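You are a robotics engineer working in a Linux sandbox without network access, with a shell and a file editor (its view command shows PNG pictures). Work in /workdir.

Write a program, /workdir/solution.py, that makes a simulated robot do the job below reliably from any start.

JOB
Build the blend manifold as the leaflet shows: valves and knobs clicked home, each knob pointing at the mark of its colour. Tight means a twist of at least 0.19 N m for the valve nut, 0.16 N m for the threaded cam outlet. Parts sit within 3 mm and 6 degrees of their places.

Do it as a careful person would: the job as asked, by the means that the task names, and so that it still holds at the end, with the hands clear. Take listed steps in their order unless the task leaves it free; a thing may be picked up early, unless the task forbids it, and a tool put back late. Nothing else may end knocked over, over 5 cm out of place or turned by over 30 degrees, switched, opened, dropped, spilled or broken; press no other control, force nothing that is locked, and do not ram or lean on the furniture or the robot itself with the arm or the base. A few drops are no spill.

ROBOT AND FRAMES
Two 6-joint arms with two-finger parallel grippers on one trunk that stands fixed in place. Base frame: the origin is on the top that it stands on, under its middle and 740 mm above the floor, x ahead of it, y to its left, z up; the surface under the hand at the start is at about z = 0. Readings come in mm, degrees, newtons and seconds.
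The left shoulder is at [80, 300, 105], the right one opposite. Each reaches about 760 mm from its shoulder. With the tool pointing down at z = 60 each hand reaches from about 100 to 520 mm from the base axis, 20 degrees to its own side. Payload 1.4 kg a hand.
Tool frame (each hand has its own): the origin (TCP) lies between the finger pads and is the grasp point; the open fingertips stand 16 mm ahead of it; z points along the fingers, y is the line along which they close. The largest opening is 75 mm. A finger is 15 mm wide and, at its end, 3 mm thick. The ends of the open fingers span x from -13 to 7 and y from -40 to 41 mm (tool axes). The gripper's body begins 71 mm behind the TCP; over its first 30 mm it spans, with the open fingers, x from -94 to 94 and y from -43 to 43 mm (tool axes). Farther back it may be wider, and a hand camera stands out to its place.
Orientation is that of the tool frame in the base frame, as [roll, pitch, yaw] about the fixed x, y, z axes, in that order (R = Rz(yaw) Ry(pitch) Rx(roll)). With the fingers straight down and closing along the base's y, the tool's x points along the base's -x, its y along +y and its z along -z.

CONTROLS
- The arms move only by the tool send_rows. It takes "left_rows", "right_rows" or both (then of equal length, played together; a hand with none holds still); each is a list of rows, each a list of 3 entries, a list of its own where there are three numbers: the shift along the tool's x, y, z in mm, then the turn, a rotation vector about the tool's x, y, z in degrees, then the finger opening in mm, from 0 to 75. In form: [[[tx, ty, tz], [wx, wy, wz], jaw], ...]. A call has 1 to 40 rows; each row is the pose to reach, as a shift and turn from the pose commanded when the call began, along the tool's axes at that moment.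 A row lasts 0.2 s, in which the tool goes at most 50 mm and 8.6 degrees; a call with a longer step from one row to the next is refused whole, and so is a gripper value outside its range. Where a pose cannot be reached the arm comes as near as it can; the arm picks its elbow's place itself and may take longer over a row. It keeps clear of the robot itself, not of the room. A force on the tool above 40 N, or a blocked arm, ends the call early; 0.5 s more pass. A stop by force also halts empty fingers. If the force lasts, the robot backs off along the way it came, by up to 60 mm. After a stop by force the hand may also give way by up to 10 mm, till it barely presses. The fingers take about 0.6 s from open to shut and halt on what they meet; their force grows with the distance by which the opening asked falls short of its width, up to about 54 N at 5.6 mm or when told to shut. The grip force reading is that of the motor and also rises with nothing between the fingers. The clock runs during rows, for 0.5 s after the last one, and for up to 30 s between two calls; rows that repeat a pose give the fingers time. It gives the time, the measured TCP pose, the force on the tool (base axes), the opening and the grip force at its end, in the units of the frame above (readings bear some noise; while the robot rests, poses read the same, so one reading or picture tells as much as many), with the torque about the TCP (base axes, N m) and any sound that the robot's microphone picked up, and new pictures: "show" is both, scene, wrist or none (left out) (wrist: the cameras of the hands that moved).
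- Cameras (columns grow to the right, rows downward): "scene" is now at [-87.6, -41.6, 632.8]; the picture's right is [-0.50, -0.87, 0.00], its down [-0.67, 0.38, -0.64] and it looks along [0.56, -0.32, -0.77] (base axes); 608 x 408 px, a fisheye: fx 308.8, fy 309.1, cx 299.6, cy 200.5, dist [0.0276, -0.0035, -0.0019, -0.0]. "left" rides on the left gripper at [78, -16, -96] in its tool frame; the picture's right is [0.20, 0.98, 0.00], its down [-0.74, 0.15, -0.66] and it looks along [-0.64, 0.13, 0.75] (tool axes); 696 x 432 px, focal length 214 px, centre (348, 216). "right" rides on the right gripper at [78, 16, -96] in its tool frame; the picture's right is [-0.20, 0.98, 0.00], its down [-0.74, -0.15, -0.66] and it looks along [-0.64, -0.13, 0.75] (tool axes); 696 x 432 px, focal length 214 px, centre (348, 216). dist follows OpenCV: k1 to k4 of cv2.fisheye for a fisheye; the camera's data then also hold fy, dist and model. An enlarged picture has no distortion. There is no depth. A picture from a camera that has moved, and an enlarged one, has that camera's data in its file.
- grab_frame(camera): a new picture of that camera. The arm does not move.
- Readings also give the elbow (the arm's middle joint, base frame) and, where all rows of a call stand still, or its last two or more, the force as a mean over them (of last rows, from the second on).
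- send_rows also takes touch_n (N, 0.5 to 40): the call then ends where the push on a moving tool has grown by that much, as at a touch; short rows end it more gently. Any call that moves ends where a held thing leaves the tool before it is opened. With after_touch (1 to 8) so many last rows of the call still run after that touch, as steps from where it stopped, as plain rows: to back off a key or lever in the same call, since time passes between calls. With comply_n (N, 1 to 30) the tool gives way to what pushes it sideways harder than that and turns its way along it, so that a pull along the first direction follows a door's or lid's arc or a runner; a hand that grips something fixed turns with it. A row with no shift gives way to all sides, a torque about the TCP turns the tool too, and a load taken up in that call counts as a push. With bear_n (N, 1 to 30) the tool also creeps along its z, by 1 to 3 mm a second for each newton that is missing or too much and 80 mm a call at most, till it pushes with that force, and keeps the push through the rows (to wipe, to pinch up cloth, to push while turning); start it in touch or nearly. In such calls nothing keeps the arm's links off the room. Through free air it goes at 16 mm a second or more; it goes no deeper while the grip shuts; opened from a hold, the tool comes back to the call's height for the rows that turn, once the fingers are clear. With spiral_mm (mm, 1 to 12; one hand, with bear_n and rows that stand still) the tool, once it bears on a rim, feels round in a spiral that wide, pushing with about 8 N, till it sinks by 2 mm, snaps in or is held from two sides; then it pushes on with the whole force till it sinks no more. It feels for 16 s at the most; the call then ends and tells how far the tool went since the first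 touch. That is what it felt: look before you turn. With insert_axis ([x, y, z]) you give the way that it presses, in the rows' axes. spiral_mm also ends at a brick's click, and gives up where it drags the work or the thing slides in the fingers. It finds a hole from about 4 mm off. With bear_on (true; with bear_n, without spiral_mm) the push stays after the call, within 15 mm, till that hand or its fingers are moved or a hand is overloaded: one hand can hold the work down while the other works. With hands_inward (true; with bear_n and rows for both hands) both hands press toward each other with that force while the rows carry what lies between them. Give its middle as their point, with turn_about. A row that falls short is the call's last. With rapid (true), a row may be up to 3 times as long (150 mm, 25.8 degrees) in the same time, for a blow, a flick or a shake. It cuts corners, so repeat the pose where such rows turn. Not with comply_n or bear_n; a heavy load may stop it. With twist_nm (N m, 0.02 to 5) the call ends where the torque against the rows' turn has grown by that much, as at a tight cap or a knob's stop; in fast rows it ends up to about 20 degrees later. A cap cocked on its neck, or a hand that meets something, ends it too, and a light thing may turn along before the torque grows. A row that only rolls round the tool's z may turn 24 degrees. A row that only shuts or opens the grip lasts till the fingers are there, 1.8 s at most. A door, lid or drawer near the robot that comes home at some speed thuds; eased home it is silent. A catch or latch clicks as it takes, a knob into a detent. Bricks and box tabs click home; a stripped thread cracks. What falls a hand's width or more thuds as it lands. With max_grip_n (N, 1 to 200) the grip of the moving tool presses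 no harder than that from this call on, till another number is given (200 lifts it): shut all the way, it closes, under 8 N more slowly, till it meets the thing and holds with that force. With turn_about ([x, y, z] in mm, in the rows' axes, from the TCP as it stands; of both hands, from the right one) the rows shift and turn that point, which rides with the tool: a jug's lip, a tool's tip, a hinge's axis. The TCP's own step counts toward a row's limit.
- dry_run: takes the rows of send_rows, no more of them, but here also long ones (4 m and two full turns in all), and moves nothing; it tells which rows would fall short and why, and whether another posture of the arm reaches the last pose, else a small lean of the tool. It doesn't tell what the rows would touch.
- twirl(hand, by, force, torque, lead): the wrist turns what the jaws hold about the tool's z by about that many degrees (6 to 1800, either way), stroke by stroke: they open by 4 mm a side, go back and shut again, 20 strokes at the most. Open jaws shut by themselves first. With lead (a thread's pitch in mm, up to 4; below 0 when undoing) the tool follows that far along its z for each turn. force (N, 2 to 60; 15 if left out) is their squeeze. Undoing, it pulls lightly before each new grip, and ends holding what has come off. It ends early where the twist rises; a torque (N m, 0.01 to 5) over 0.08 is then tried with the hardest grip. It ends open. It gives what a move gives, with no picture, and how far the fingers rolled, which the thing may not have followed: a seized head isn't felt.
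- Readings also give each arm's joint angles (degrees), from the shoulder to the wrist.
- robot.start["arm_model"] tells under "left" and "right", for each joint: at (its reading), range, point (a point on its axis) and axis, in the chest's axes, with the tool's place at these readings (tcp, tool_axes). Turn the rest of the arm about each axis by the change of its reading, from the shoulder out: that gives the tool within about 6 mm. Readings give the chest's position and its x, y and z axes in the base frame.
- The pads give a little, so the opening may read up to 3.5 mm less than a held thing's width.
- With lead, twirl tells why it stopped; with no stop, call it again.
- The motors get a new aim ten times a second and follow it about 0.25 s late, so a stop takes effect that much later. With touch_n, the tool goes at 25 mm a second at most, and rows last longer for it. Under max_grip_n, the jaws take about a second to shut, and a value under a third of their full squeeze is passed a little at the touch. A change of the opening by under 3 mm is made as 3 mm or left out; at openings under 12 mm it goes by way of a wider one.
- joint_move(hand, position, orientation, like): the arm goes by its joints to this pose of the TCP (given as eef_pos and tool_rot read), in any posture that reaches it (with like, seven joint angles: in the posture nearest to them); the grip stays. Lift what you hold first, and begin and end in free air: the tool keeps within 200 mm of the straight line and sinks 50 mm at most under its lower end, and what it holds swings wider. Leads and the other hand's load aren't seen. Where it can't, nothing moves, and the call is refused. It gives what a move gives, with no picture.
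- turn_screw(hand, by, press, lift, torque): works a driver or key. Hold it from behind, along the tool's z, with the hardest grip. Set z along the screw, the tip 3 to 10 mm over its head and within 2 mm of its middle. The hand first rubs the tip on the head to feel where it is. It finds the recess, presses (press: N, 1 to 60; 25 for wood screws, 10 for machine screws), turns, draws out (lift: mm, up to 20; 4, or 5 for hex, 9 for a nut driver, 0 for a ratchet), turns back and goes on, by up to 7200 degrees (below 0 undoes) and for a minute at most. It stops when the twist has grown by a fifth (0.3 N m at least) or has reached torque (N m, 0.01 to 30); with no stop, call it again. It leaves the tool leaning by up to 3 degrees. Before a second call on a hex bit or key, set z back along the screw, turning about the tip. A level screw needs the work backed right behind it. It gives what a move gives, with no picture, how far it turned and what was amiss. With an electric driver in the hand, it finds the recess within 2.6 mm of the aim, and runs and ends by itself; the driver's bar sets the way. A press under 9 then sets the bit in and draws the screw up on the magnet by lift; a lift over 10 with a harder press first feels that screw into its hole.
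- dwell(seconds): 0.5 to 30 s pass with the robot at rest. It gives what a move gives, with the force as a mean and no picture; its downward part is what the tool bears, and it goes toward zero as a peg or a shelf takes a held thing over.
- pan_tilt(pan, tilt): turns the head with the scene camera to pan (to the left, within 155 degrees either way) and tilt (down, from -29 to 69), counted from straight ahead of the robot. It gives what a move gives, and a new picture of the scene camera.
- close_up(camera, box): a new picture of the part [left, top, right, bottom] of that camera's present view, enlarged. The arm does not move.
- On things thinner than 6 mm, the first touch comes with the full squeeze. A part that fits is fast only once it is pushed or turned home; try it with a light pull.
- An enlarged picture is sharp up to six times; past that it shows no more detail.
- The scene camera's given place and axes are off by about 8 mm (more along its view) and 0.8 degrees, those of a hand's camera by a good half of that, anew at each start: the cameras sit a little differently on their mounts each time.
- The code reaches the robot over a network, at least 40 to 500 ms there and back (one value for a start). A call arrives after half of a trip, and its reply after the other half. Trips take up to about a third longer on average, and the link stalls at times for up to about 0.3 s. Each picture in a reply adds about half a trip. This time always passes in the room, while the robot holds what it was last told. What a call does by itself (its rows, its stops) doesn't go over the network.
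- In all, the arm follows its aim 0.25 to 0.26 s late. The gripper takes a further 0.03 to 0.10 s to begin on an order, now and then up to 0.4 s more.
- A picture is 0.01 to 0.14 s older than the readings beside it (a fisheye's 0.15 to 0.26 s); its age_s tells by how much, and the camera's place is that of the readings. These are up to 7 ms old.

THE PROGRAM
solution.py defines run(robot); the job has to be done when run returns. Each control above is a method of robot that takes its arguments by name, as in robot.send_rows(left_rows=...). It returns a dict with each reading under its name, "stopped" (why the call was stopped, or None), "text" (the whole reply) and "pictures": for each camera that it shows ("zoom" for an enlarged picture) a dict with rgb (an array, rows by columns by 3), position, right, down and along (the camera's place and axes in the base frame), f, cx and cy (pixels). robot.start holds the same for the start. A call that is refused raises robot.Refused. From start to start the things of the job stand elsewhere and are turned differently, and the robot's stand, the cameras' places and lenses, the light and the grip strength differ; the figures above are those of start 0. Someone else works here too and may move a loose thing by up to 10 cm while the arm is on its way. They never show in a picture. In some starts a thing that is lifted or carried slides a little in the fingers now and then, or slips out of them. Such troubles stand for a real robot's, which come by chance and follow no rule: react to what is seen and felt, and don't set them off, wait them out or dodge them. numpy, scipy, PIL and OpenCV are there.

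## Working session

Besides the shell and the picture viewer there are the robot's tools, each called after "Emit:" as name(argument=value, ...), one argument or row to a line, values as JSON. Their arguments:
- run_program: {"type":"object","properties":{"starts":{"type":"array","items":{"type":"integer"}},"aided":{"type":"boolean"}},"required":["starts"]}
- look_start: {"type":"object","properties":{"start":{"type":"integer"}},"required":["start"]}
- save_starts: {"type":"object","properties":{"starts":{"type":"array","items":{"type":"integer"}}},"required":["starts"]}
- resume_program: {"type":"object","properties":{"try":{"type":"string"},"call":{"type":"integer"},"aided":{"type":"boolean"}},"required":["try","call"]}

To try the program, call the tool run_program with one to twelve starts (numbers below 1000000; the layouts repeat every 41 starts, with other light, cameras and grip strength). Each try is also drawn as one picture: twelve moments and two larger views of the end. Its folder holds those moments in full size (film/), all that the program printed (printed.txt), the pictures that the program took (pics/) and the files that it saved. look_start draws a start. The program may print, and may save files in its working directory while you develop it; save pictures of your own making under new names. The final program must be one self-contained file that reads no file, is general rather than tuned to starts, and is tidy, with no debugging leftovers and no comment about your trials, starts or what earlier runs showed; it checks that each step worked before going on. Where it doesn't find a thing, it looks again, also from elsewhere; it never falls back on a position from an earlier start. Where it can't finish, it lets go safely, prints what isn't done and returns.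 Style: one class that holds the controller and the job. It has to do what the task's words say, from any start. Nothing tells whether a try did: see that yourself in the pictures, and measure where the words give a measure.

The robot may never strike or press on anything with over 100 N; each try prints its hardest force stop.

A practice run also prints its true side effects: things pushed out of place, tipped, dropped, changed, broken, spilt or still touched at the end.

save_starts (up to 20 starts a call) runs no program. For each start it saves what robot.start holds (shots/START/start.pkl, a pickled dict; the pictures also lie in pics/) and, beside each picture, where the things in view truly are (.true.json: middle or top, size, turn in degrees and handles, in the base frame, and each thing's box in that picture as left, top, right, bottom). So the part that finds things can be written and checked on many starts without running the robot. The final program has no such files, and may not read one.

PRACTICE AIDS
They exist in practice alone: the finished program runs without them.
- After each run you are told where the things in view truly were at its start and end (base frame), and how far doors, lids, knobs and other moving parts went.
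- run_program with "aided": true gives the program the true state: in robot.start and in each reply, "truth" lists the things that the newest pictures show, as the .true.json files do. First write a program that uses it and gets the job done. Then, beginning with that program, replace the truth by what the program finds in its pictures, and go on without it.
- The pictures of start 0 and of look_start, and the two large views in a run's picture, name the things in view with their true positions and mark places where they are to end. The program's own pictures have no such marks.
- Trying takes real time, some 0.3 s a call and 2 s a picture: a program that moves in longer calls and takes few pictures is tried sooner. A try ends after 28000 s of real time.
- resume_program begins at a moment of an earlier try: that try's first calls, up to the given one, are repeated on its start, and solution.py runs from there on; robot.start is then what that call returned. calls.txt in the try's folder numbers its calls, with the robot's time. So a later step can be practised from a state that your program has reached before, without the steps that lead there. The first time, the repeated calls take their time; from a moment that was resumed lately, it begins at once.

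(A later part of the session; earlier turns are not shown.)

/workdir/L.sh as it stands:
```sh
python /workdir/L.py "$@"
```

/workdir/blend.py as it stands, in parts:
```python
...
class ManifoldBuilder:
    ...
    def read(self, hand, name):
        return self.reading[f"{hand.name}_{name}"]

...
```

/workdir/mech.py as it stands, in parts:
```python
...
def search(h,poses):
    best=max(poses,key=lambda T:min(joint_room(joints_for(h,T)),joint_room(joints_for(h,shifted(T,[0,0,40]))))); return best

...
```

```bash
cd /workdir && cat p1.py
```

```text
"""Builds the blend manifold: check balls, valves, nuts, knobs and the outlet.

Lengths are in mm, angles in degrees, poses are 4 x 4 matrices in the base frame.
Things are found by fitting their shapes to pictures. The arms are calibrated on the manifold and the board.
"""
from contextlib import suppress
from functools import lru_cache
from types import SimpleNamespace as Record

import cv2
import numpy as np
from scipy.optimize import approx_fprime
from scipy.spatial import ConvexHull
from scipy.spatial.transform import Rotation

# ---------------------------------------------------------------- geometry

UP = np.array([0.0, 0.0, 1.0])


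def frame(place=(0, 0, 0), turn=(0, 0, 0)):
    """The pose with this origin and rotation vector."""
    pose = np.eye(4)
    pose[:3, :3] = cv2.Rodrigues(np.radians(np.array(turn, float)))[0]
    pose[:3, 3] = place
    return pose


def turned(axis, angles):
    """Turns about the axis "x", "y" or "z", for one angle or a stack of them."""
    first, second = {"x": (1, 2), "y": (2, 0), "z": (0, 1)}[axis]
    poses = np.tile(np.eye(4), np.shape(angles) + (1, 1))
    poses[..., first, first] = poses[..., second, second] = np.cos(np.radians(angles))
    poses[..., second, first] = np.sin(np.radians(angles))
    poses[..., first, second] = -poses[..., second, first]
    return poses


def inverse(pose):
    return np.linalg.inv(pose)


def offset(pose):
    """Origin and rotation vector of a pose, as six numbers."""
    return np.concatenate([pose[..., :3, 3], Rotation.from_matrix(pose[..., :3, :3]).as_rotvec(degrees=True)], -1)


def carried(pose, points):
    """Points of the pose's own frame, given in the frame that it stands in."""
    origin = pose[..., :3, 3] if np.ndim(points) == 1 else pose[..., None, :3, 3]
    return np.asarray(points, float) @ np.swapaxes(pose[..., :3, :3], -1, -2) + origin


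def shifted(pose, shift):
    result = pose.copy()
    result[..., :3, 3] += shift
    return result


def nudged(pose, step):
    """The pose after a shift and a turn about its own origin, both along the base axes."""
    result = frame(turn=step[3:]) @ pose
    result[:3, 3] = pose[:3, 3] + step[:3]
    return result


def posed(place, heading=0, tilt=0):
    """Pose of a thing whose z leans by tilt toward heading."""
    return frame(place) @ turned("z", heading) @ turned("y", tilt)


def tilt_of(pose):
    return np.degrees(np.arccos(np.clip(pose[..., 2, 2], -1, 1)))


def heading_of(vector):
    return np.degrees(np.arctan2(vector[1], vector[0]))


def wrapped(angle):
    return (angle + 180) % 360 - 180


def distance(a, b):
    return float(np.linalg.norm(np.asarray(a) - b))


# ---------------------------------------------------------------- shapes

def circle(radius, z, centre=(0, 0), count=32):
    angle = np.arange(count) * 2 * np.pi / count
    return np.c_[centre[0] + radius * np.cos(angle), centre[1] + radius * np.sin(angle), np.full(count, float(z))]


def piece(colour, points):
    """The convex hull of these points, in one colour."""
    return Record(colour=colour, points=np.array(points, float))


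def lathe(colour, *profile, centre=(0, 0), count=32):
    """A convex solid of revolution from (radius, z) pairs."""
    return piece(colour, np.vstack([circle(radius, z, centre, count) for radius, z in profile]))


def prism(colour, corners, zs):
    return piece(colour, [(x, y, z) for x, y in corners for z in zs])


def block(colour, xs, ys, zs):
    return prism(colour, [(x, y) for x in xs for y in ys], zs)


def shape(solids, prints=()):
    """Solids, and prints: flat pieces that lie on their tops or undersides."""
    return Record(solids=list(solids), prints=list(prints), points=np.vstack([solid.points for solid in solids]))


def skin(solids, spacing):
    """Points spread over the edges of these solids."""
    points = []
    for solid in solids:
        for triangle in solid.points[ConvexHull(solid.points).simplices]:
            for start, end in zip(triangle, np.roll(triangle, 1, 0)):
                points.append(np.linspace(start, end, int(distance(start, end) / spacing) + 2))
    points = np.vstack(points)
    return points[np.unique(np.round(points / spacing), axis=0, return_index=True)[1]]


def knob_shape(colour):
    return shape([lathe(colour, (16, -9.5), (16, 7.8), (14.5, 9.5)),
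                  prism(colour, [(24.7, 0), (11.6, 7.4), (11.6, -7.4)], (-9.5, 9.5))],
                 [block("any", (2, 21), (-1.3, 1.3), (9.8,)), lathe("any", (4.2, -9.5))])


COLOURS = ("blue", "yellow", "green")
LATITUDES = np.radians(np.arange(-84, 85, 12))
PARTS = {
    "ball": shape([lathe("white", *zip(8 * np.cos(LATITUDES), 8 * np.sin(LATITUDES)))]),
    "valve": shape([lathe("white", (8.7, -22.5), (9.9, -21.3), (9.9, -8.5)),
                    lathe("white", (14, -8.5), (14, -4.7)),
                    lathe("white", (8.7, -4.7), (8.7, 9.5), (7.7, 10.5)),
                    lathe("brass", (3.9, 10.5), (3.9, 21.5), (3, 22.5))]),
    "nut": shape([lathe("black", (21.1, -9), (21.1, 8), (20.3, 9))], [lathe("any", (9.6, 9)), lathe("any", (15.5, -9))]),
    "outlet": shape([lathe("black", (8.3, -25), (9.8, -23.6), (9.8, -12.6)),
                     lathe("black", (15.2, -12.6), (15.2, -2)),
                     lathe("black", (11.8, -2), (11.8, 6.3)),
                     lathe("black", (9.5, 6.3), (9.5, 16.2)),
                     lathe("black", (11.8, 16.2), (11.8, 22.8), (10.5, 25))],
                    [lathe("any", (7, 25)), lathe("any", (7, -25))]),
    **{colour: knob_shape(colour) for colour in COLOURS},
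}

# How a part can rest on a level top: the tilt of its axis and the height of its middle.
RESTS = {"ball": ((0, 8),), "valve": ((90, 14), (0, 22.5), (110, 11.5), (72, 16)), "outlet": ((96, 14), (0, 25)),
         "nut": ((0, 9),), **{colour: ((0, 9.5),) for colour in COLOURS}}
STAGING_RESTS = {"valve": ((0, 22.5), (72, 16))}
TUMBLED = {"nut": ((90, 21), (180, 9)), **{colour: ((90, 16), (180, 9.5)) for colour in COLOURS}}
KINDS_OF_COLOUR = {"white": ("ball", "valve"), "black": ("nut", "outlet"), **{colour: (colour,) for colour in COLOURS}}

# The manifold's frame lies on the table; x points away from the marks, y toward the blue bore.
BLOCK_TOP, BOSS_TOP = 46.0, 61.5
BORES = (112.5, 37.5, -37.5)
OUTLET_HOLE = -110.2
MANIFOLD = shape(
    [block("white", (-56, 56), (-168, 178), (0, 5)), block("grey", (-45.1, 45.1), (-142.9, 152.3), (4, BLOCK_TOP))]
    + [lathe("grey", (15.5, BLOCK_TOP), (15.5, BOSS_TOP), centre=(0, y)) for y in BORES]
    + [block("black", (45, 78), (y - 7, y + 7), (18, 34)) for y in BORES],
    [block("grey", (-45.1, 45.1), (-142.9, 152.3), (BLOCK_TOP,))]
    + [prism(colour, [(-24.5, y), (-42.9, y + 15.4), (-42.9, y - 15.4)], (BLOCK_TOP,))
       for colour, y in zip(COLOURS, BORES)]
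    + [lathe("hole", (10.37, BOSS_TOP - 1.7), centre=(0, y)) for y in BORES]
    + [lathe("hole", (10.26, BLOCK_TOP), centre=(0, OUTLET_HOLE))])
# Where each part goes, in the leaflet's order: its kind and its place along the manifold.
STEPS = ([(kind, y) for kind in ("ball", "valve", "nut") for y in BORES]
         + list(zip(COLOURS, BORES)) + [("outlet", OUTLET_HOLE)])
# Heights of a part's middle on the manifold: clear of all, just over the rim, set on its seat, and home.
HEIGHTS = {kind: Record(look=clear + 25, clear=clear, near=near, set_on=set_on, home=home, low=set_on if kind == "ball" else home)
           for kind, (clear, near, set_on, home) in {
               "ball": (78, 78, 69.5, 34), "valve": (91, 91, 81.5, 70), "nut": (108, 81, 66, 60),
               "outlet": (78, 78, 64, 59), **dict.fromkeys(COLOURS, (109, 108, 90, 90))}.items()}
CLICKING, THREADED = ("valve", *COLOURS), ("nut", "outlet")
PITCH, THREAD, OVERRUN = 2.0, 1080, 500

BOARD_TOP = 8.8
SOCKETS = [((x, pitch * n), outer, inner, top)
           for x, pitch, outer, inner, top in ((28.2, 56, 13.7, 10.6, 17), (-29.9, 48, 8.7, 5.4, 14.2)) for n in (-1, 0, 1)]
BOARD = shape([block("grey", (-52, 52), (-78, 78), (0, BOARD_TOP))]
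              + [lathe("grey", (outer, BOARD_TOP), (outer, top), centre=centre) for centre, outer, _, top in SOCKETS],
              [block("grey", (-51.6, 51.6), (-77.5, 77.5), (BOARD_TOP,))]
              + [lathe("any", (radius, top), centre=centre) for centre, *radii, top in SOCKETS for radius in radii])
ANCHORS = {"manifold": MANIFOLD, "board": BOARD}
# The leaflet's frame lies under the middle of its front edge; x points to its back.
LEAFLET_SIDE = ((0, 4), (150, 263), (158, 263), (193, 0), (0, 0))
LEAFLET = shape([piece("white", [(x, y, z) for x, z in LEAFLET_SIDE for y in (-210, 210)])],
                [block("wood", (-45, 0), (-230, 230), (0,))])
LEAFLET_FACE = shape([piece("white", LEAFLET.points[:4])])
WALL = block("wall", (400, 700), (-1500, 1500), (0, 800))

# ---------------------------------------------------------------- the robot

SIDES = {"left": -1, "right": 1}
SHOULDERS = {"left": (60, 300, 105), "right": (60, -300, 105)}
JOINT_RANGE = np.array([[-148, 173], [-88, 118], [2, 175], [-88, 88], [20, 160], [-118, 118]], float)
LINKS = np.array([[0, 0, 0], [20, 0, 0], [0, 0, 264], [-60, 0, 245], [0, 0, 73.9], [0, 0, 0], [44.1, 0, 166.3]])
LINK_MASS = (1.3, 1.0, 0.45, 0.4, 0.55)
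SAG = np.array([0, 0.045, 0.04, 0.37, 0.15, 0])
PLAY = np.array([0, 0, 0, 0.11, 0.18, 0])
TUCKED = np.array([0, -10, 95, 80, 90, 0.0])
PARKED = np.array([-140, 35, 45, 80, 90, 0.0])
DOWNWARD = np.diag([-1.0, 1, -1, 1])

# A finger's sections in the tool frame: z, the x of its slanted side, and its thickness.
FINGER = ((16, -5.5, 2), (0, -18, 4.5), (-22, -38, 10), (-39, -59, 17), (-52, -90, 24), (-69, -94, 24))
PALM = [block("black", (-94, 7), (-43, 43), (-88, -69)), block("black", (-92, -70), (-15, 15), (-108, -88)),
        lathe("black", (30, -145), (30, -88), centre=(-44, 0), count=8)]
LINK_SOLIDS = (
    [lathe("black", (40, -105), (44, -40), (44, 30), count=8)],
    [block("white", (-33, 33), (-36, 36), (-33, 297))],
    [block("black", (-92, 36), (-42, 42), (-36, 70)), block("white", (-92, -28), (-32, 32), (70, 275))],
    [block("black", (-45, 45), (-35, 35), (-30, 105))],
    [block("black", (-60, 45), (-33, 33), (-33, 33))])
STAND = [lathe("black", (54, 0), (54, 46)), lathe("black", (36, 46), (36, 100)),
         piece("black", np.vstack([circle(25, 100, (-15, 0)), circle(25, 480, (-135, 0))])),
         *(block("black", (22, 98), (y - 101, y + 101), (0, 5)) for y in (-300, 300))]


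def fingers(jaw):
    return [piece("black", [(x, side * (jaw / 2 + y), z) for z, slant, thickness in sections
                            for x in (slant, 6.5) for y in (0, thickness)])
            for sections in zip(FINGER, FINGER[1:]) for side in (-1, 1)]


def camera_solids(side):
    middle = 16 * side
    return [piece("black", [(x, middle + y, z) for x, z in ((80, -127), (100, -108), (85, -91), (64, -108))
                            for y in (-17, 17)]),
            block("black", (-17, 80), (-8, 8) + np.array(middle / 2), (-131, -112))]


@lru_cache(maxsize=None)
def hand_points(side, jaw):
    """Points on the gripper in the tool frame, and the room that each of them should keep."""
    points = np.vstack([skin(fingers(jaw)[:2], 5), skin(fingers(jaw)[2:], 14), skin(PALM + camera_solids(side), 22)])
    return points, np.clip((16 - points[:, 2]) / 10, 0, 9)


FOREARM_POINTS = {2: skin([block("white", (-92, -28), (-32, 32), (150, 275))], 45),
                  3: skin(LINK_SOLIDS[3], 45), 4: skin(LINK_SOLIDS[4], 45)}
PART_POINTS = {kind: skin(model.solids, 8) for kind, model in PARTS.items()}


def link_frames(hand, joints):
    """Poses of the six links and of the tool, for one set of joint angles or a stack of them."""
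    angles = np.moveaxis(np.asarray(joints, float), -1, 0)
    side = hand.side
    turns = (turned("z", side * angles[0]), *turned("y", angles[1:4]),
             turned("x", side * (angles[4] - 90)), turned("z", side * angles[5]), np.eye(4))
    pose, frames = hand.base, []
    for link, turn in zip(LINKS, turns):
        pose = pose @ shifted(turn, link)
        frames.append(pose)
    return frames


def tool_pose(hand, joints):
    return link_frames(hand, joints)[-1]


def joints_for(hand, poses):
    """Joint angles for one tool pose or a stack of them; NaN where the arm is too short."""
    poses = inverse(hand.base) @ poses
    side, axes = hand.side, poses[..., :3, :3]
    wrist = poses[..., :3, 3] - axes @ LINKS[6]
    swing = np.arctan2(wrist[..., 1], wrist[..., 0])
    cos, sin = np.cos(swing)[..., None], np.sin(swing)[..., None]
    ahead = cos * axes[..., 0, :] + sin * axes[..., 1, :]
    across = cos * axes[..., 1, :] - sin * axes[..., 0, :]
    pitch = np.arctan2(ahead[..., 2], axes[..., 2, 2]) % (2 * np.pi)
    x = np.hypot(wrist[..., 0], wrist[..., 1]) - LINKS[1, 0] - LINKS[4, 2] * np.sin(pitch)
    z = wrist[..., 2] - LINKS[4, 2] * np.cos(pitch)
    upper, fore = LINKS[2, 2], np.linalg.norm(LINKS[3])
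    with np.errstate(invalid="ignore"):
        bend = np.arccos((x * x + z * z - upper ** 2 - fore ** 2) / (2 * upper * fore))
    shoulder = np.arctan2(x, z) - np.arctan2(fore * np.sin(bend), upper + fore * np.cos(bend))
    elbow = bend + np.arctan2(-LINKS[3, 0], LINKS[3, 2])
    return np.degrees(np.stack([side * swing, shoulder, elbow, pitch - shoulder - elbow,
                                np.pi / 2 - side * np.arcsin(np.clip(across[..., 2], -1, 1)),
                                side * np.arctan2(across[..., 0], across[..., 1])], -1))


def joint_room(joints):
    """Degrees left to the nearest joint stop; a nearly straight elbow counts as one."""
    room = np.minimum(joints - JOINT_RANGE[:, 0], JOINT_RANGE[:, 1] - joints).min(-1)
    return np.nan_to_num(np.minimum(room, (joints[..., 2] - 22) / 2), nan=-99)


def weight_torque(hand, joints):
    """Torque of the arm's own weight about each joint, in N m."""
    frames = link_frames(hand, np.nan_to_num(joints))
    origins = [pose[..., :3, 3] for pose in frames]
    forward = frames[5][..., :3, 2]
    centres = [(origins[n] + origins[n + 1]) / 2 for n in (1, 2, 3)] + [origins[4] + n * forward for n in (20, 75)]
    torque = np.zeros(np.shape(joints))
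    for joint in range(1, 5):
        axis = frames[joint][..., :3, 1] if joint < 4 else hand.side * frames[joint][..., :3, 0]
        lever = sum(mass * (centre - origins[joint]) for mass, centre in zip(LINK_MASS[joint - 1:], centres[joint - 1:]))
        torque[..., joint] = 9.81e-3 * np.cross(axis, -lever)[..., 2]
    return torque


def joint_path(hand, stations, pace=(38, 7.5)):
    """Joint angles that lead through the stations; the tool goes and turns by no more than pace in a step."""
    path = []
    for start, end in zip(stations, stations[1:]):
        poses = tool_pose(hand, np.linspace(start, end, 9))
        steps = np.linalg.norm(offset(inverse(poses[:-1]) @ poses[1:]).reshape(-1, 2, 3), axis=2)
        path.append(np.linspace(start, end, int(8 * (steps / pace).max()) + 2)[1:])
    return np.vstack(path)
```

```bash
cd /workdir && cat L.py; sh L.sh 041_start1 205 262 190
```

```text
import sys,glob,re
d=sorted(glob.glob(f'/workdir/runs/{sys.argv[1]}*'))[0]; a,b=int(sys.argv[2]),int(sys.argv[3]); w=int(sys.argv[4]) if len(sys.argv)>4 else 170; n=0
for l in open(d+'/log.txt'):
    m=re.match(r' *(\d+) ',l)
    if m: n=int(m[1])
    if not a<=n<=b or re.search(r'loose|observe|go_and_look|candidates|-> \[\{|find_seat [lr]|check_hold$|^ *(left|right|scene) \[|ratio|sight_board \{| settle | pick | attempt | -> \d+$',l): continue
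    l=re.sub(r'stopped in row (\d+) \(\w+ hand\)',r'STOP\1',l); l=re.sub(r'the force on the tool changed[^\[]*','touch ',l); l=re.sub(r", 'insert_axis[^}]*",'',l)
    l=re.sub(r'fit (\d+_\d+)_',r'fit \1 ',l)
    print(re.sub(r'\s+',' ',l).replace("'",'').replace(', ',',').replace('[ ','[').replace('kind=','').replace('pose=','')[:w])
 205 . r 2 [354.8 -130.5 107. ] t32 r-90 F [-1.4,-1.4,-0.3] Tz -0.04 w 16.4 
 206 . r 8 {touch_n: 7} [355.3 -131.9 100. ] t33 r-90 F [-0.8,1.7,-0.2] Tz -0.03 w 16.4 STOP8: touch 
 207 . r 5 {touch_n: 12} [355.4 -131.3 97.9] t33 r-90 F [-1.8,0.5,4.9] Tz 0.07 w 16.4 
 208 . r 2 [355.4 -131.3 97.9] t33 r-90 F [-1.6,0.6,5.6] Tz 0.0 w 16.4 
 209 . r 2 [355.1 -130.7 98.3] t33 r-90 F [-1.8,-3.1,0.4] Tz 0.04 w 16.4 
 209 press right {} 
 210 . r 21 {touch_n: 18} [355.7 -131.9 96.1] t35 r-89 F [-2.2,-1.7,0.0] Tz 0.02 w 16.4 STOP10: touch 
 211 . r 29 {touch_n: 30} [357. -132.4 94.8] t39 r-89 F [-3.2,4.2,4.3] Tz -0.02 w 16.4 STOP16: touch 
 212 . r 2 [357. -132.4 94.8] t39 r-89 F [-4.7,3.8,3.8] Tz 0.01 w 16.4 
 212 -> False 
 213 . r 3 [356.5 -131.1 100.3] t31 r-92 F [0.6,-2.0,-3.9] Tz -0.01 w 16.4 
 214 . r 2 [356.3 -130.4 104.8] t31 r-92 F [0.5,-0.5,-2.2] Tz -0.03 w 16.4 
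 215 . r 2 [356.5 -130.2 105.7] t31 r-92 F [-0.7,0.2,-1.0] Tz -0.03 w 16.4 
 216 . r 8 {touch_n: 7} [356.4 -131.3 99.3] t33 r-92 F [-1.0,1.6,0.7] Tz 0.01 w 16.4 STOP8: touch 
 217 . r 4 {touch_n: 12} [356.3 -130.6 96.4] t33 r-91 F [-2.2,-0.1,4.4] Tz -0.02 w 16.4 
 218 . r 2 [356.3 -130.6 96.9] t33 r-91 F [-1.5,2.4,4.3] Tz 0.02 w 16.4 
 219 . r 2 [356.6 -131.1 96.9] t33 r-91 F [-0.8,1.7,2.8] Tz 0.02 w 16.4 
 219 press right {} 
 220 . r 21 {touch_n: 18} [356.7 -132. 94.8] t35 r-91 F [-3.7,-0.4,0.5] Tz 0.02 w 16.4 STOP11: touch 
 221 . r 29 {touch_n: 30} [356.5 -132.3 93.9] t39 r-91 F [-4.3,1.7,1.3] Tz 0.02 w 16.4 STOP14: touch 
 221 -> False 
 222 . r 3 [354.2 -130. 100.4] t32 r-92 F [2.2,-1.3,-4.0] Tz 0.0 w 16.4 
 223 . r 2 [352.5 -131.2 106.3] t32 r-92 F [-0.1,-0.3,-1.4] Tz -0.02 w 16.4 
 224 . r 2 [352.8 -130.8 106.6] t32 r-92 F [0.2,-1.3,-0.9] Tz 0.0 w 16.4 
 225 . r 8 {touch_n: 7} [354.9 -131. 98.7] t33 r-92 F [-0.8,-0.2,3.9] Tz 0.01 w 16.4 
 225 press right {} 
 226 . r 21 {touch_n: 18} [356.5 -132.1 93.9] t36 r-92 F [-1.2,-0.2,1.4] Tz -0.02 w 16.4 STOP13: touch 
 227 . r 29 {touch_n: 30} [356.1 -132.5 92.4] t40 r-92 F [-3.8,1.7,4.1] Tz 0.0 w 16.4 STOP16: touch 
 228 . r 2 [356.5 -131.9 92.6] t40 r-92 F [-4.5,0.8,3.5] Tz 0.06 w 16.4 
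 228 -> False 
 229 . r 3 [355.5 -129.4 97.4] t31 r-94 F [2.1,-2.2,-7.2] Tz 0.02 w 16.4 
 230 . r 2 [355.5 -128. 106.8] t31 r-94 F [0.7,0.4,-1.4] Tz -0.04 w 16.4 
 231 . r 2 [355.4 -129. 107. ] t31 r-94 F [1.1,0.9,0.3] Tz -0.04 w 16.4 
 232 . r 8 {touch_n: 7} [355.7 -130.3 99.1] t32 r-94 F [-1.7,-0.2,-0.3] Tz 0.0 w 16.4 STOP8: touch 
 233 . r 4 {touch_n: 12} [355.4 -129.8 96.5] t33 r-94 F [-2.4,1.9,5.8] Tz 0.03 w 16.4 
 234 . r 2 [355.2 -130. 95.9] t33 r-94 F [-3.3,-0.6,1.3] Tz 0.04 w 16.4 
 234 press right {} 
 235 . r 21 {touch_n: 18} [356.7 -131.6 93.8] t35 r-93 F [-2.8,-0.8,0.6] Tz 0.04 w 16.4 STOP11: touch 
 236 . r 29 {touch_n: 30} [356.6 -131.9 92.7] t39 r-93 F [-3.1,2.7,3.3] Tz 0.0 w 16.4 STOP15: touch 
 236 -> False 
 237 . r 3 [354.8 -130.8 98.2] t31 r-95 F [2.7,0.3,-6.9] Tz -0.02 w 16.4 
 238 . r 2 [352.8 -133.2 105.7] t31 r-95 F [0.3,-1.0,-1.2] Tz 0.03 w 16.4 
 239 . r 2 [353.4 -132.5 106.5] t31 r-95 F [-1.2,-0.5,-1.1] Tz 0.01 w 16.4 
 240 . r 2 [353.4 -132.5 106.5] t31 r-95 F [-0.5,-1.3,0.0] Tz -0.02 w 16.4 
 241 . r 2 [354.3 -132.3 107.3] t31 r-95 F [-0.2,-1.6,-0.7] Tz -0.05 w 16.4 
 242 . r 8 {touch_n: 7} [355.9 -131.5 98.5] t32 r-95 F [-1.2,0.3,1.4] Tz -0.02 w 16.4 STOP8: touch 
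 243 . r 4 {touch_n: 12} [355.3 -131.5 97.3] t33 r-95 F [-2.6,0.9,5.1] Tz 0.06 w 16.4 
 244 . r 2 [355.3 -131.5 97.3] t33 r-95 F [-3.8,0.1,2.9] Tz 0.05 w 16.4 
 244 press right {} 
 245 . r 21 {touch_n: 18} [356.7 -132.3 93.4] t35 r-95 F [-1.8,-0.4,0.7] Tz 0.04 w 16.4 STOP12: touch 
 246 . r 29 {touch_n: 30} [356.7 -132.5 92.6] t39 r-94 F [-3.2,0.5,2.6] Tz -0.02 w 16.4 STOP15: touch 
 246 -> False 
 247 . r 3 [354.6 -130. 100.3] t32 r-96 F [1.9,-2.0,-3.5] Tz -0.03 w 16.4 
 248 . r 2 [353.4 -129.7 105.3] t32 r-96 F [0.3,-0.2,-1.2] Tz 0.0 w 16.4 
 249 . r 2 [354.1 -128.8 107. ] t32 r-96 F [-1.1,-1.2,-0.8] Tz 0.0 w 16.4 
 250 . r 8 {touch_n: 7} [353.9 -129.2 98.6] t33 r-96 F [-0.7,1.1,4.9] Tz -0.02 w 16.4 
 251 . r 2 [354.2 -129.8 98.6] t33 r-96 F [0.6,0.5,3.5] Tz 0.01 w 16.4 
 251 press right {} 
 252 . r 21 {touch_n: 18} [356.8 -132. 92. ] t37 r-95 F [-3.2,-1.6,0.6] Tz -0.02 w 16.4 STOP17: touch 
 253 . r 29 {touch_n: 30} [356.6 -132.2 90.9] t40 r-95 F [-3.9,-0.4,2.3] Tz 0.03 w 16.4 STOP15: touch 
 253 -> False 
 254 . r 4 [355.6 -131.4 97.7] t31 r-98 F [2.8,-0.8,-6.9] Tz -0.04 w 16.4 
 255 . r 2 [355.4 -131.7 107.2] t31 r-98 F [0.1,0.5,-1.2] Tz 0.01 w 16.4 
 256 . r 2 [355.1 -132.9 107.4] t31 r-98 F [1.5,1.6,-0.6] Tz -0.05 w 16.4 
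 257 . r 2 [354.8 -132.4 106.8] t31 r-98 F [-0.3,-0.9,-0.3] Tz -0.02 w 16.4 
 258 . r 2 [355.2 -132.8 106.3] t31 r-98 F [-0.9,-0.7,-0.6] Tz -0.03 w 16.4 
 259 . r 8 {touch_n: 7} [356.6 -132.9 100.5] t32 r-98 F [-2.3,0.0,0.3] Tz -0.02 w 16.4 STOP7: touch 
 260 . r 5 {touch_n: 12} [355.9 -132.6 99.5] t34 r-97 F [-5.0,2.6,8.1] Tz -0.02 w 16.4 
 261 . r 2 [356.1 -132.1 99.7] t33 r-97 F [-5.9,1.1,6.4] Tz 0.02 w 16.4 
 262 . r 2 [356.6 -132.1 100.3] t33 r-97 F [-3.7,-0.7,3.2] Tz 0.02 w 16.4 
```

```bash
cd /workdir && sh L.sh 041_start1 190 205 190; echo ......; sh L.sh 041_start1 395 424 170
```

```text
 190 . r 19 [204.8 -478.6 207.1] t16 r-6 F [1.1,-1.2,2.6] Tz 0.01 w 33.6 
 191 . r 22 [327.2 168.4 92.8] t26 r84 F [-2.4,-3.5,0.7] Tz 0.0 w 33.6 
 192 fit 0192_67 other sight_board s0.76 n 226 [337.5 53.6 -0.8] t0 h0 d [-2.4 1.5 -0.8] [0.1 0.1 -0.2] 
 193 fit 0193_68 ball match_part s0.30 n 12 [306.7 241.4 8. ] t0 h0 d [-1.3 1.2 0. ] [-0. 0. 0.2] 
 193 fit 0193_69 valve match_part s0.88 n 95 [306.2 228.9 15.6] t72 h-96 d [-0.5 -0.5 1.6] [5.9 -17.9 0.1] 
 193 fit 0193_70 valve match_part s0.51 n 62 [307.1 229.5 12.3] t115 h-83 d [-0.4 -0.6 0.8] [-6. 5.2 -1.1] 
 193 fit 0193_71 valve match_part s0.87 n 94 [305.8 228.6 16.8] t71 h-96 d [-0.3 -0.4 0.8] [6.1 -0.8 -1.1] 
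 193 -> {valve [306.2 228.9 15.6] t72 h-96} 
 193 plan {valve [306.2 228.9 15.6] t72 h-96} 112.50 
 193 -> {hand=right hold=[-2.6 -0. 15.5] t150 h-0 stage=None cost=2.92} 
 194 . r 17 [305.6 216.6 60.2] t42 r-23 F [1.5,0.6,0.3] Tz 0.03 w 33.6 
 196 . r 3 [301.3 220.8 44.2] t42 r-23 F [0.2,-0.8,1.3] Tz 0.01 w 33.6 
 197 . r 10 {touch_n: 7} [301.3 220.6 26.9] t42 r-23 F [0.6,-0.8,0.4] Tz 0.01 w 33.6 
 198 . r 3 {max_grip_n: 200} [301.7 221.3 27.2] t42 r-23 F [-2.3,-3.5,-0.3] Tz 0.02 w 16.4 
 199 . r 4 [302.6 221.3 59.4] t42 r-23 F [2.1,5.2,-0.1] Tz -0.03 w 16.4 
 200 fit 0200_73 valve check_hold s0.11 n 4 [-5.6 -0.1 -15.1] t1 h-180 d [0.2 -0.1 0.1] [0. 0.6 0. ] 
 200 insert 112.50 
 201 . r 15 [351.9 -126.3 129.9] t30 r-90 F [-1.5,0.4,-1.4] Tz -0.07 w 16.4 
 201 lower_onto_seat 112.50 1.80 
 202 fit 0202_74 valve check_hold s0.74 n 25 [-4.7 -0.3 -15.4] t3 h-180 d [1.1 -0.3 -0.2] [0.1 2.7 0. ] 
 203 fit 0203_75 man find_seat s0.94 n 174 [359.7 -246.1 -0.2] t0 h0 d [0.8 -1.3 -0.2] [0.1 0.2 -0.1] 
 204 . r 4 [353.7 -130.1 107.7] t32 r-90 F [0.5,0.5,0.4] Tz 0.02 w 16.4 
 205 . r 2 [354.8 -130.5 107. ] t32 r-90 F [-1.4,-1.4,-0.3] Tz -0.04 w 16.4 
......
 395 . r 2 [353.3 -129.1 103.3] t29 r-91 F [1.7,1.1,1.3] Tz -0.02 w 16.4 
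 396 . r 2 [354.4 -128.6 104.5] t29 r-91 F [-1.2,-1.2,-1.0] Tz 0.0 w 16.4 
 397 . r 2 [354.4 -128.6 104.5] t29 r-91 F [-0.9,-1.3,0.4] Tz -0.02 w 16.4 
 398 . r 2 [353.9 -128.5 104.1] t29 r-91 F [1.4,1.7,0.7] Tz 0.01 w 16.4 
 399 . r 8 {touch_n: 7} [354.1 -128.7 94.5] t30 r-91 F [0.1,1.8,2.1] Tz -0.01 w 16.4 
 399 press right {} 
 400 . r 21 {touch_n: 18} [355.4 -130.8 87.2] t33 r-91 F [-3.0,-1.2,1.9] Tz 0.01 w 16.4 STOP15: touch 
 401 . r 29 {touch_n: 30} [355.5 -131.5 86.6] t36 r-91 F [-3.4,2.9,5.5] Tz 0.0 w 16.4 STOP15: touch 
 402 . r 2 [355.5 -131.5 86.6] t36 r-91 F [-4.0,2.0,5.4] Tz 0.04 w 16.4 
 403 . r 2 [355.4 -131. 86.3] t36 r-91 F [-3.4,1.8,1.6] Tz 0.01 w 16.4 
 403 -> False 
 404 . r 3 [355.2 -129.5 99.6] t29 r-93 F [0.2,-0.9,-1.4] Tz -0.01 w 16.4 
 405 . r 2 [355.7 -129.7 105.2] t29 r-93 F [0.0,0.9,-0.9] Tz -0.04 w 16.4 
 406 . r 2 [355.7 -128.8 105.5] t29 r-93 F [-1.6,-1.9,-1.0] Tz 0.0 w 16.4 
 407 . r 8 {touch_n: 7} [355.4 -129.4 95. ] t29 r-93 F [0.6,0.1,2.1] Tz 0.02 w 16.4 
 407 press right {} 
 408 . r 21 {touch_n: 18} [355.8 -131. 87.4] t31 r-93 F [-2.0,0.4,1.5] Tz 0.05 w 16.4 STOP14: touch 
 409 . r 29 {touch_n: 30} [355.8 -131.5 86.2] t35 r-93 F [-4.3,1.8,6.8] Tz -0.02 w 16.4 STOP16: touch 
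 410 . r 2 [355.6 -131.7 86.1] t35 r-93 F [-4.3,0.3,3.5] Tz 0.04 w 16.4 
 410 -> False 
 411 . r 3 [352.1 -130.4 99.7] t29 r-94 F [0.4,-0.8,-1.5] Tz 0.01 w 16.4 
 412 . r 2 [352. -130.5 103.1] t29 r-94 F [-0.2,0.7,-1.9] Tz 0.0 w 16.4 
 413 . r 2 [351.8 -129. 105.7] t29 r-94 F [-0.2,-1.8,-0.8] Tz 0.0 w 16.4 
 414 . r 8 {touch_n: 7} [352.4 -130.1 97.3] t30 r-94 F [-0.5,-1.0,-2.2] Tz 0.02 w 16.4 STOP8: touch 
 415 . r 4 {touch_n: 12} [353.3 -128.5 94.2] t30 r-94 F [2.1,1.3,0.9] Tz 0.02 w 16.4 
 415 press right {} 
 416 . r 21 {touch_n: 18} [354.7 -130.6 87. ] t32 r-94 F [-2.9,0.5,0.9] Tz 0.01 w 16.4 STOP14: touch 
 417 . r 29 {touch_n: 30} [355. -131.5 82.5] t36 r-94 F [-5.4,2.8,7.1] Tz 0.04 w 16.1 STOP18: touch [heard: snap] 
 418 . r 2 [355. -131.1 83. ] t36 r-94 F [-5.6,1.7,4.2] Tz 0.01 w 16.1 
 419 . r 2 [354.7 -131.3 82.8] t36 r-94 F [-2.8,0.1,1.3] Tz 0.01 w 16.1 
 419 -> True 
 419 -> True 
 419 let_go right 35.40 
 420 . r 3 [355.6 -132.2 83. ] t36 r-94 F [-0.4,0.0,0.4] Tz 0.02 w 35.3 
 421 . r 4 [356.2 -134.1 115.2] t36 r-94 F [0.1,0.1,-1.5] Tz -0.03 w 35.3 
 421 examine valve 112.50 
 422 . r 9 [262. -83.3 101.8] t32 r-39 F [0.6,0.5,1.0] Tz 0.03 w 35.3 
 423 fit 0423_97 man find_seat s0.98 n 124 [358.7 -245.3 -0.2] t0 h1 d [-0.2 -0.5 -0.2] [0. 0.3 0.1] 
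 424 fit 0424_98 other examine s1.00 n 84 [-0. 112.1 70.7] t1 h-177 d [-0. -0.4 0.7] [-1. -0.2 3.1] 
 424 fit 0424_99 other examine s0.08 n 7 [-0.4 112.5 78. ] t1 h178 d [-0.4 0. -3.5] [-0. 0.9 -1.7] 
 424 -> {valve [357.7 -132.7 70.7] t1 h-176} 
 424 === STEP 4 (valve,37.5) t 897.0 real 985 
 424 bring valve 37.50 None 
 424 plan {valve [148.1 -35.6 11.2] t108 h120} 37.50 
 424 -> {hand=right hold=[4.6 -0. 11. ] t90 h-180 stage=[110. -540. 16.] t72 h180 cost=10.06} 
 424 inspect {valve [148.1 -35.6 11.2] t108 h120} right 
```

```bash
cd /workdir && cat > t48.py <<'E'
import glob,re,sys
# every press of a valve/knob: hand tilt, wrist roll, result
for d in sorted(glob.glob(f'runs/{sys.argv[1]}*')):
    L=open(d+'/log.txt').read().split('\n'); step=None; out=[]
    for i,l in enumerate(L):
        m=re.search(r"=== STEP (\d+) \('(\w+)",l)
        if m: step=m[2]
        if re.search(r'\d+ +insert ',l): out.append('\n  '+step+' @'+l.split()[0]+':')
        if re.search(r'\d+ +press ',l) and step==sys.argv[2]:
            prev=[x for x in L[i-4:i] if ' . ' in x][-1]
            m=re.search(r'\[\s*(\S+)\s+(\S+)\s+(\S+)\s*\] t(\d+) r(\S+)',prev)
            j=i+1; ts=[]
            while '->' not in L[j] and j<len(L)-1:
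                mm=re.search(r'touch_n.: (\d+)\} \[\s*(\S+)\s+(\S+)\s+(\S+)\s*\] t(\d+)',L[j])
                if mm: ts.append(f'{mm[1]}:t{mm[5]},z{float(mm[4]):.0f}')
                j+=1
            out.append(f' [t{m[4]} r{m[5]} z{float(m[3]):.0f} '+' '.join(ts)+(' OK]' if 'True' in L[j] else ']'))
    txt=''.join(out)
    print(d, '\n'.join(x[:230] for x in txt.split('\n') if x.strip().startswith(sys.argv[2])))
E
python t48.py 041 valve
```

```text
runs/041_start1   valve @200: [t33 r-90 z98 18:t35,z96 30:t39,z95] [t33 r-91 z97 18:t35,z95 30:t39,z94] [t33 r-92 z99 18:t36,z94 30:t40,z92] [t33 r-94 z96 18:t35,z94 30:t39,z93] [t33 r-95 z97 18:t35,z93 30:t39,z93] [t33 r-96 z99 18:t37,z92 30:t40
  valve @389: [t30 r-91 z94 18:t33,z87 30:t36,z87] [t29 r-93 z95 18:t31,z87 30:t35,z86] [t30 r-94 z94 18:t32,z87 30:t36,z82 OK]
  valve @451: [t30 r-102 z95 18:t31,z90 30:t34,z89] [t29 r-103 z95 18:t31,z89 30:t33,z88] [t30 r-103 z96 18:t33,z87 30:t35,z86] [t30 r-104 z95 18:t32,z87 30:t35,z86] [t30 r-105 z95 18:t32,z87 30:t35,z86] [t30 r-106 z96 18:t32,z86 
  valve @540: [t31 r92 z94 18:t34,z87 30:t37,z86] [t32 r93 z95 18:t33,z87 30:t36,z83 OK]
runs/041_start10   valve @199: [t31 r91 z95 18:t34,z88 30:t38,z87] [t31 r92 z96 18:t34,z87 30:t38,z83 OK]
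  valve @250: [t33 r-90 z96 18:t37,z84 OK]
  valve @294: [t20 r-94 z95 18:t21,z87 30:t22,z83 OK]
runs/041_start11   valve @212: [t31 r-78 z96 18:t34,z89 30:t38,z88] [t31 r-80 z96 18:t33,z88 30:t37,z88] [t32 r-82 z99 18:t34,z87 30:t37,z85 OK]
  valve @276: [t31 r-91 z96 18:t32,z91 30:t34,z90] [t31 r-92 z96 18:t32,z92 30:t34,z90] [t32 r-91 z98 18:t34,z90 30:t37,z89] [t31 r-93 z97 18:t34,z90 30:t36,z88] [t31 r-94 z98 18:t33,z90 30:t36,z89] [t31 r-94 z98 18:t34,z90 30:t37
  valve @413: [t30 r95 z95 18:t32,z91 30:t34,z90] [t30 r96 z96 18:t31,z91 30:t32,z90] [t30 r96 z97 18:t32,z90 30:t35,z89] [t30 r98 z96 18:t31,z91 30:t33,z90] [t31 r98 z97 18:t32,z90 30:t35,z88] [t30 r99 z96 18:t31,z90 30:t34,z89] 
runs/041_start15   valve @192: [t32 r-97 z92 18:t35,z85 30:t40,z82] [t32 r-99 z96 18:t36,z95 30:t46,z95] [t31 r-98 z93 18:t36,z86 30:t41,z81 OK]
  valve @269: [t32 r98 z95 18:t33,z88 30:t36,z84 OK]
  valve @313: [t29 r89 z94 18:t32,z87 30:t37,z82 OK]
runs/041_start24   valve @223: [t31 r97 z96 18:t35,z89 30:t42,z87] [t31 r97 z96 18:t35,z88 30:t42,z86] [t31 r99 z94 18:t34,z87 30:t41,z86] [t32 r99 z97 18:t35,z87 30:t41,z82 OK]
  valve @298: [t30 r102 z97 18:t34,z90 30:t38,z89] [t30 r103 z97 18:t33,z90 30:t38,z88] [t30 r104 z98 18:t34,z89 30:t39,z87] [t30 r105 z97 18:t33,z88 30:t37,z87] [t30 r105 z98 18:t35,z87 30:t39,z86] [t30 r105 z98 18:t34,z87 30:t38
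  valve @415: [t31 r92 z97 18:t34,z89 30:t40,z88] [t30 r94 z98 18:t36,z98 30:t45,z97] [t30 r94 z97 18:t36,z86 30:t41,z88] [t30 r95 z97 18:t36,z86 30:t40,z87] [t31 r94 z96 18:t36,z86 30:t41,z88] [t31 r95 z96 18:t36,z86 30:t40,z88] 
runs/041_start4   valve @222: [t30 r-98 z99 18:t32,z96 30:t35,z94] [t29 r-100 z100 18:t31,z95 30:t35,z94] [t29 r-100 z100 18:t32,z94 30:t35,z93] [t30 r-102 z99 18:t32,z94 30:t35,z92] [t29 r-102 z99 18:t32,z93 30:t35,z91] [t30 r-102 z98 18:t32,z93
  valve @434: [t33 r98 z95 18:t36,z87 30:t41,z86] [t32 r99 z95 18:t36,z87 30:t40,z82 OK]
  valve @488: [t30 r-87 z95 18:t33,z88 30:t35,z87] [t30 r-89 z95 18:t32,z88 30:t35,z87] [t31 r-89 z96 18:t33,z87 30:t36,z86] [t31 r-90 z95 18:t33,z87 30:t35,z83 OK]
  valve @567: [t20 r-87 z96 18:t20,z88 30:t21,z84 OK]
runs/041_start5   valve @196: [t31 r-81 z94 18:t33,z86 30:t36,z82 OK]
  valve @255: [t33 r-93 z98 18:t35,z96 30:t38,z95] [t32 r-94 z98 18:t34,z95 30:t38,z94] [t32 r-94 z98 18:t35,z94 30:t38,z92] [t32 r-96 z96 18:t34,z94 30:t37,z93] [t32 r-96 z98 18:t35,z93 30:t38,z92] [t32 r-96 z98 18:t34,z93 30:t37
  valve @428: [t11 r93 z95 18:t11,z90 30:t12,z84 OK]
  valve @483: [t20 r105 z96 18:t21,z90 30:t22,z88] [t19 r106 z96 18:t20,z89 30:t21,z86 OK]
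runs/041_start6   valve @232: [t8 r34 z95 18:t9,z84 OK]
  valve @307: [t32 r-87 z95 18:t33,z88 30:t35,z85 OK]
  valve @389: [t31 r101 z96 18:t31,z90 30:t33,z85 OK]
runs/041_start8   valve @217: [t31 r-86 z95 18:t34,z84 OK]
  valve @297: [t30 r-98 z94 18:t31,z87 30:t33,z82 OK]
  valve @365: [t19 r101 z93 18:t19,z84 OK]
runs/041_start9   valve @205: [t18 r-23 z94 18:t18,z87 30:t20,z84 OK]
  valve @268: [t19 r-103 z94 18:t20,z86 30:t21,z82 OK]
  valve @321: [t36 r-90 z95 18:t39,z93 30:t42,z92] [t36 r-92 z95 18:t38,z93 30:t41,z93] [t36 r-92 z98 18:t39,z93 30:t42,z92] [t36 r-93 z98 18:t38,z92 30:t42,z92] [t36 r-95 z96 18:t38,z92 30:t41,z91] [t35 r-96 z97 18:t37,z93 30:t40
  valve @494: [t29 r-92 z96 18:t31,z89 30:t34,z87] [t29 r-94 z97 18:t31,z89 30:t34,z87] [t30 r-94 z98 18:t31,z86 OK]
```

```bash
cd /workdir && sh L.sh 041_start6 892 932 170
```

```text
 892 fit 0892_226 green examine s0.96 n 106 [-0.2 -37.7 90. ] t0 h180 d [-0.2 -0.2 -0. ] [0.4 0.1 -0. ] 
 892 fit 0892_227 green examine s0.96 n 106 [-0.2 -37.7 90. ] t0 h180 d [-0.2 -0.2 -6. ] [0.4 0.2 -0. ] 
 892 -> {green [340.1 -295.6 90. ] t0 h180} 
 892 === STEP 12 (outlet,-110.2) t 1735.4 real 1937 
 892 bring outlet -110.20 None 
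 892 plan {outlet [465.6 -255.5 14.4] t90 h-172} -110.20 
 892 plan {outlet [465.6 -255.5 14.4] t90 h-172} -110.20 True 
 892 -> {hand=right hold=[7.3 -0. 11.5] t94 h-0 stage=[320. -530. 14.] t96 h135 cost=13.94} 
 892 -> {hand=right hold=[7.3 -0. 11.5] t94 h-0 stage=[320. -530. 14.] t96 h135 cost=13.94} 
 892 inspect {outlet [465.6 -255.5 14.4] t90 h-172} right 
 893 . r 10 [461.1 -289.8 108. ] t25 r63 F [-0.8,-0.2,0.7] Tz -0.01 w 50.0 
 895 fit 0895_228 nut match_part s0.49 n 54 [462.6 -252.9 21.3] t89 h-86 d [-1.7 1.2 0.3] [-3.7 -0.9 1.4] 
 895 fit 0895_229 outlet match_part s0.77 n 116 [469.1 -256.9 12.5] t97 h-170 d [0.6 -0.3 -1.5] [4.5 1.1 -0.1] 
 895 -> {outlet [469.1 -256.9 12.5] t97 h-170} 
 895 plan {outlet [469.1 -256.9 12.5] t97 h-170} -110.20 
 895 plan {outlet [469.1 -256.9 12.5] t97 h-170} -110.20 True 
 895 -> {hand=right hold=[7.3 -0. 11.5] t94 h-0 stage=[380. -530. 14.] t96 h180 cost=11.91} 
 895 -> {hand=right hold=[7.3 -0. 11.5] t94 h-0 stage=[380. -530. 14.] t96 h180 cost=11.91} 
 896 . r 12 [474.7 -255.4 58.9] t11 r2 F [-4.7,-0.6,-0.2] Tz -0.02 w 47.0 
 898 . r 3 [475.1 -254.7 42.3] t11 r2 F [-1.3,0.5,1.5] Tz 0.01 w 47.0 
 899 . r 10 {touch_n: 7} [473.7 -254.2 26.1] t11 r2 F [-0.1,0.3,1.9] Tz -0.01 w 47.0 
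 900 . r 3 {max_grip_n: 200} [474.7 -255.1 26. ] t11 r2 F [1.7,0.2,2.0] Tz -0.05 w 32.9 
 900 SETBACK the fingers did not shut on the outlet 
 900 Setback: the fingers did not shut on the outlet. 
 900 recover 
 901 . r 3 [474.2 -255.1 25.6] t11 r2 F [1.2,0.8,0.5] Tz 0.0 w 42.9 
 902 . r 4 [473.7 -255. 57.4] t11 r2 F [1.0,0.1,-2.0] Tz 0.03 w 42.9 
 902 examine outlet -110.20 
 903 . r 8 [311. -377.6 100.8] t20 r-7 F [1.6,-0.5,0.1] Tz 0.0 w 42.9 
 904 fit 0904_231 man find_seat s0.99 n 97 [340.1 -257.7 0.8] t0 h-0 d [-0.3 0.2 0.8] [0.1 0.3 0.1] 
 905 fit 0905_232 other examine s0.07 n 10 [0.1 -110.2 63.3] t0 h180 d [0.1 0. 4.3] [-0. 0. -0.1] 
 905 bring outlet -110.20 None 
 906 . r 5 [273.4 -398.3 205.5] t16 r6 F [0.5,1.2,-2.0] Tz -0.01 w 42.9 
 907 . r 24 [-275.7 -582.8 176.5] t19 r6 F [2.6,3.0,-3.0] Tz 0.04 w 42.9 
 921 plan {outlet [469. -256.7 14.1] t95 h-171} -110.20 
 921 plan {outlet [469. -256.7 14.1] t95 h-171} -110.20 True 
 921 -> {hand=right hold=[7.3 -0. 11.5] t94 h-0 stage=[270. -530. 14.] t96 h180 cost=13.08} 
 921 -> {hand=right hold=[7.3 -0. 11.5] t94 h-0 stage=[270. -530. 14.] t96 h180 cost=13.08} 
 921 inspect {outlet [469. -256.7 14.1] t95 h-171} right 
 922 . r 19 [207.5 -478.4 202.3] t16 r6 F [-1.0,1.0,-1.5] Tz 0.05 w 42.9 
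 923 . r 12 [454.4 -326.4 88.5] t7 r29 F [-3.6,-0.3,-1.1] Tz 0.03 w 42.9 
 925 fit 0925_233 nut match_part s0.42 n 47 [466.4 -259.6 21.5] t91 h88 d [-0.1 -0.1 0.5] [1.6 0.9 1.8] 
 925 fit 0925_234 outlet match_part s0.92 n 161 [470. -256.8 12.8] t96 h-170 d [0.4 0.1 -1.2] [5.1 -0.2 2.2] 
 925 -> {outlet [470. -256.8 12.8] t96 h-170} 
 925 plan {outlet [470. -256.8 12.8] t96 h-170} -110.20 
 925 plan {outlet [470. -256.8 12.8] t96 h-170} -110.20 True 
 925 -> {hand=right hold=[7.3 -0. 11.5] t94 h-0 stage=[350. -590. 14.] t96 h90 cost=13.29} 
 925 -> {hand=right hold=[7.3 -0. 11.5] t94 h-0 stage=[350. -590. 14.] t96 h90 cost=13.29} 
 926 . r 7 [474.1 -255.9 59.4] t9 r3 F [2.1,-0.3,-0.5] Tz 0.0 w 48.1 
 928 . r 3 [474.4 -255.9 42.7] t10 r3 F [-0.4,-1.2,1.2] Tz -0.04 w 48.1 
 929 . r 10 {touch_n: 7} [473.2 -255.7 26. ] t10 r3 F [-2.4,0.5,0.6] Tz -0.03 w 48.1 
 930 . r 3 {max_grip_n: 200} [473.7 -256. 26.3] t10 r3 F [-0.7,-0.9,0.8] Tz 0.0 w 32.9 
 930 SETBACK the fingers did not shut on the outlet 
 930 Setback: the fingers did not shut on the outlet. 
 930 recover 
 931 . r 3 [473.6 -257. 25.6] t10 r3 F [-2.1,-0.6,0.2] Tz -0.08 w 42.9 
 932 . r 4 [475.1 -257.4 58.5] t10 r3 F [0.0,0.0,-1.2] Tz 0.0 w 42.9 
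 932 examine outlet -110.20 
```

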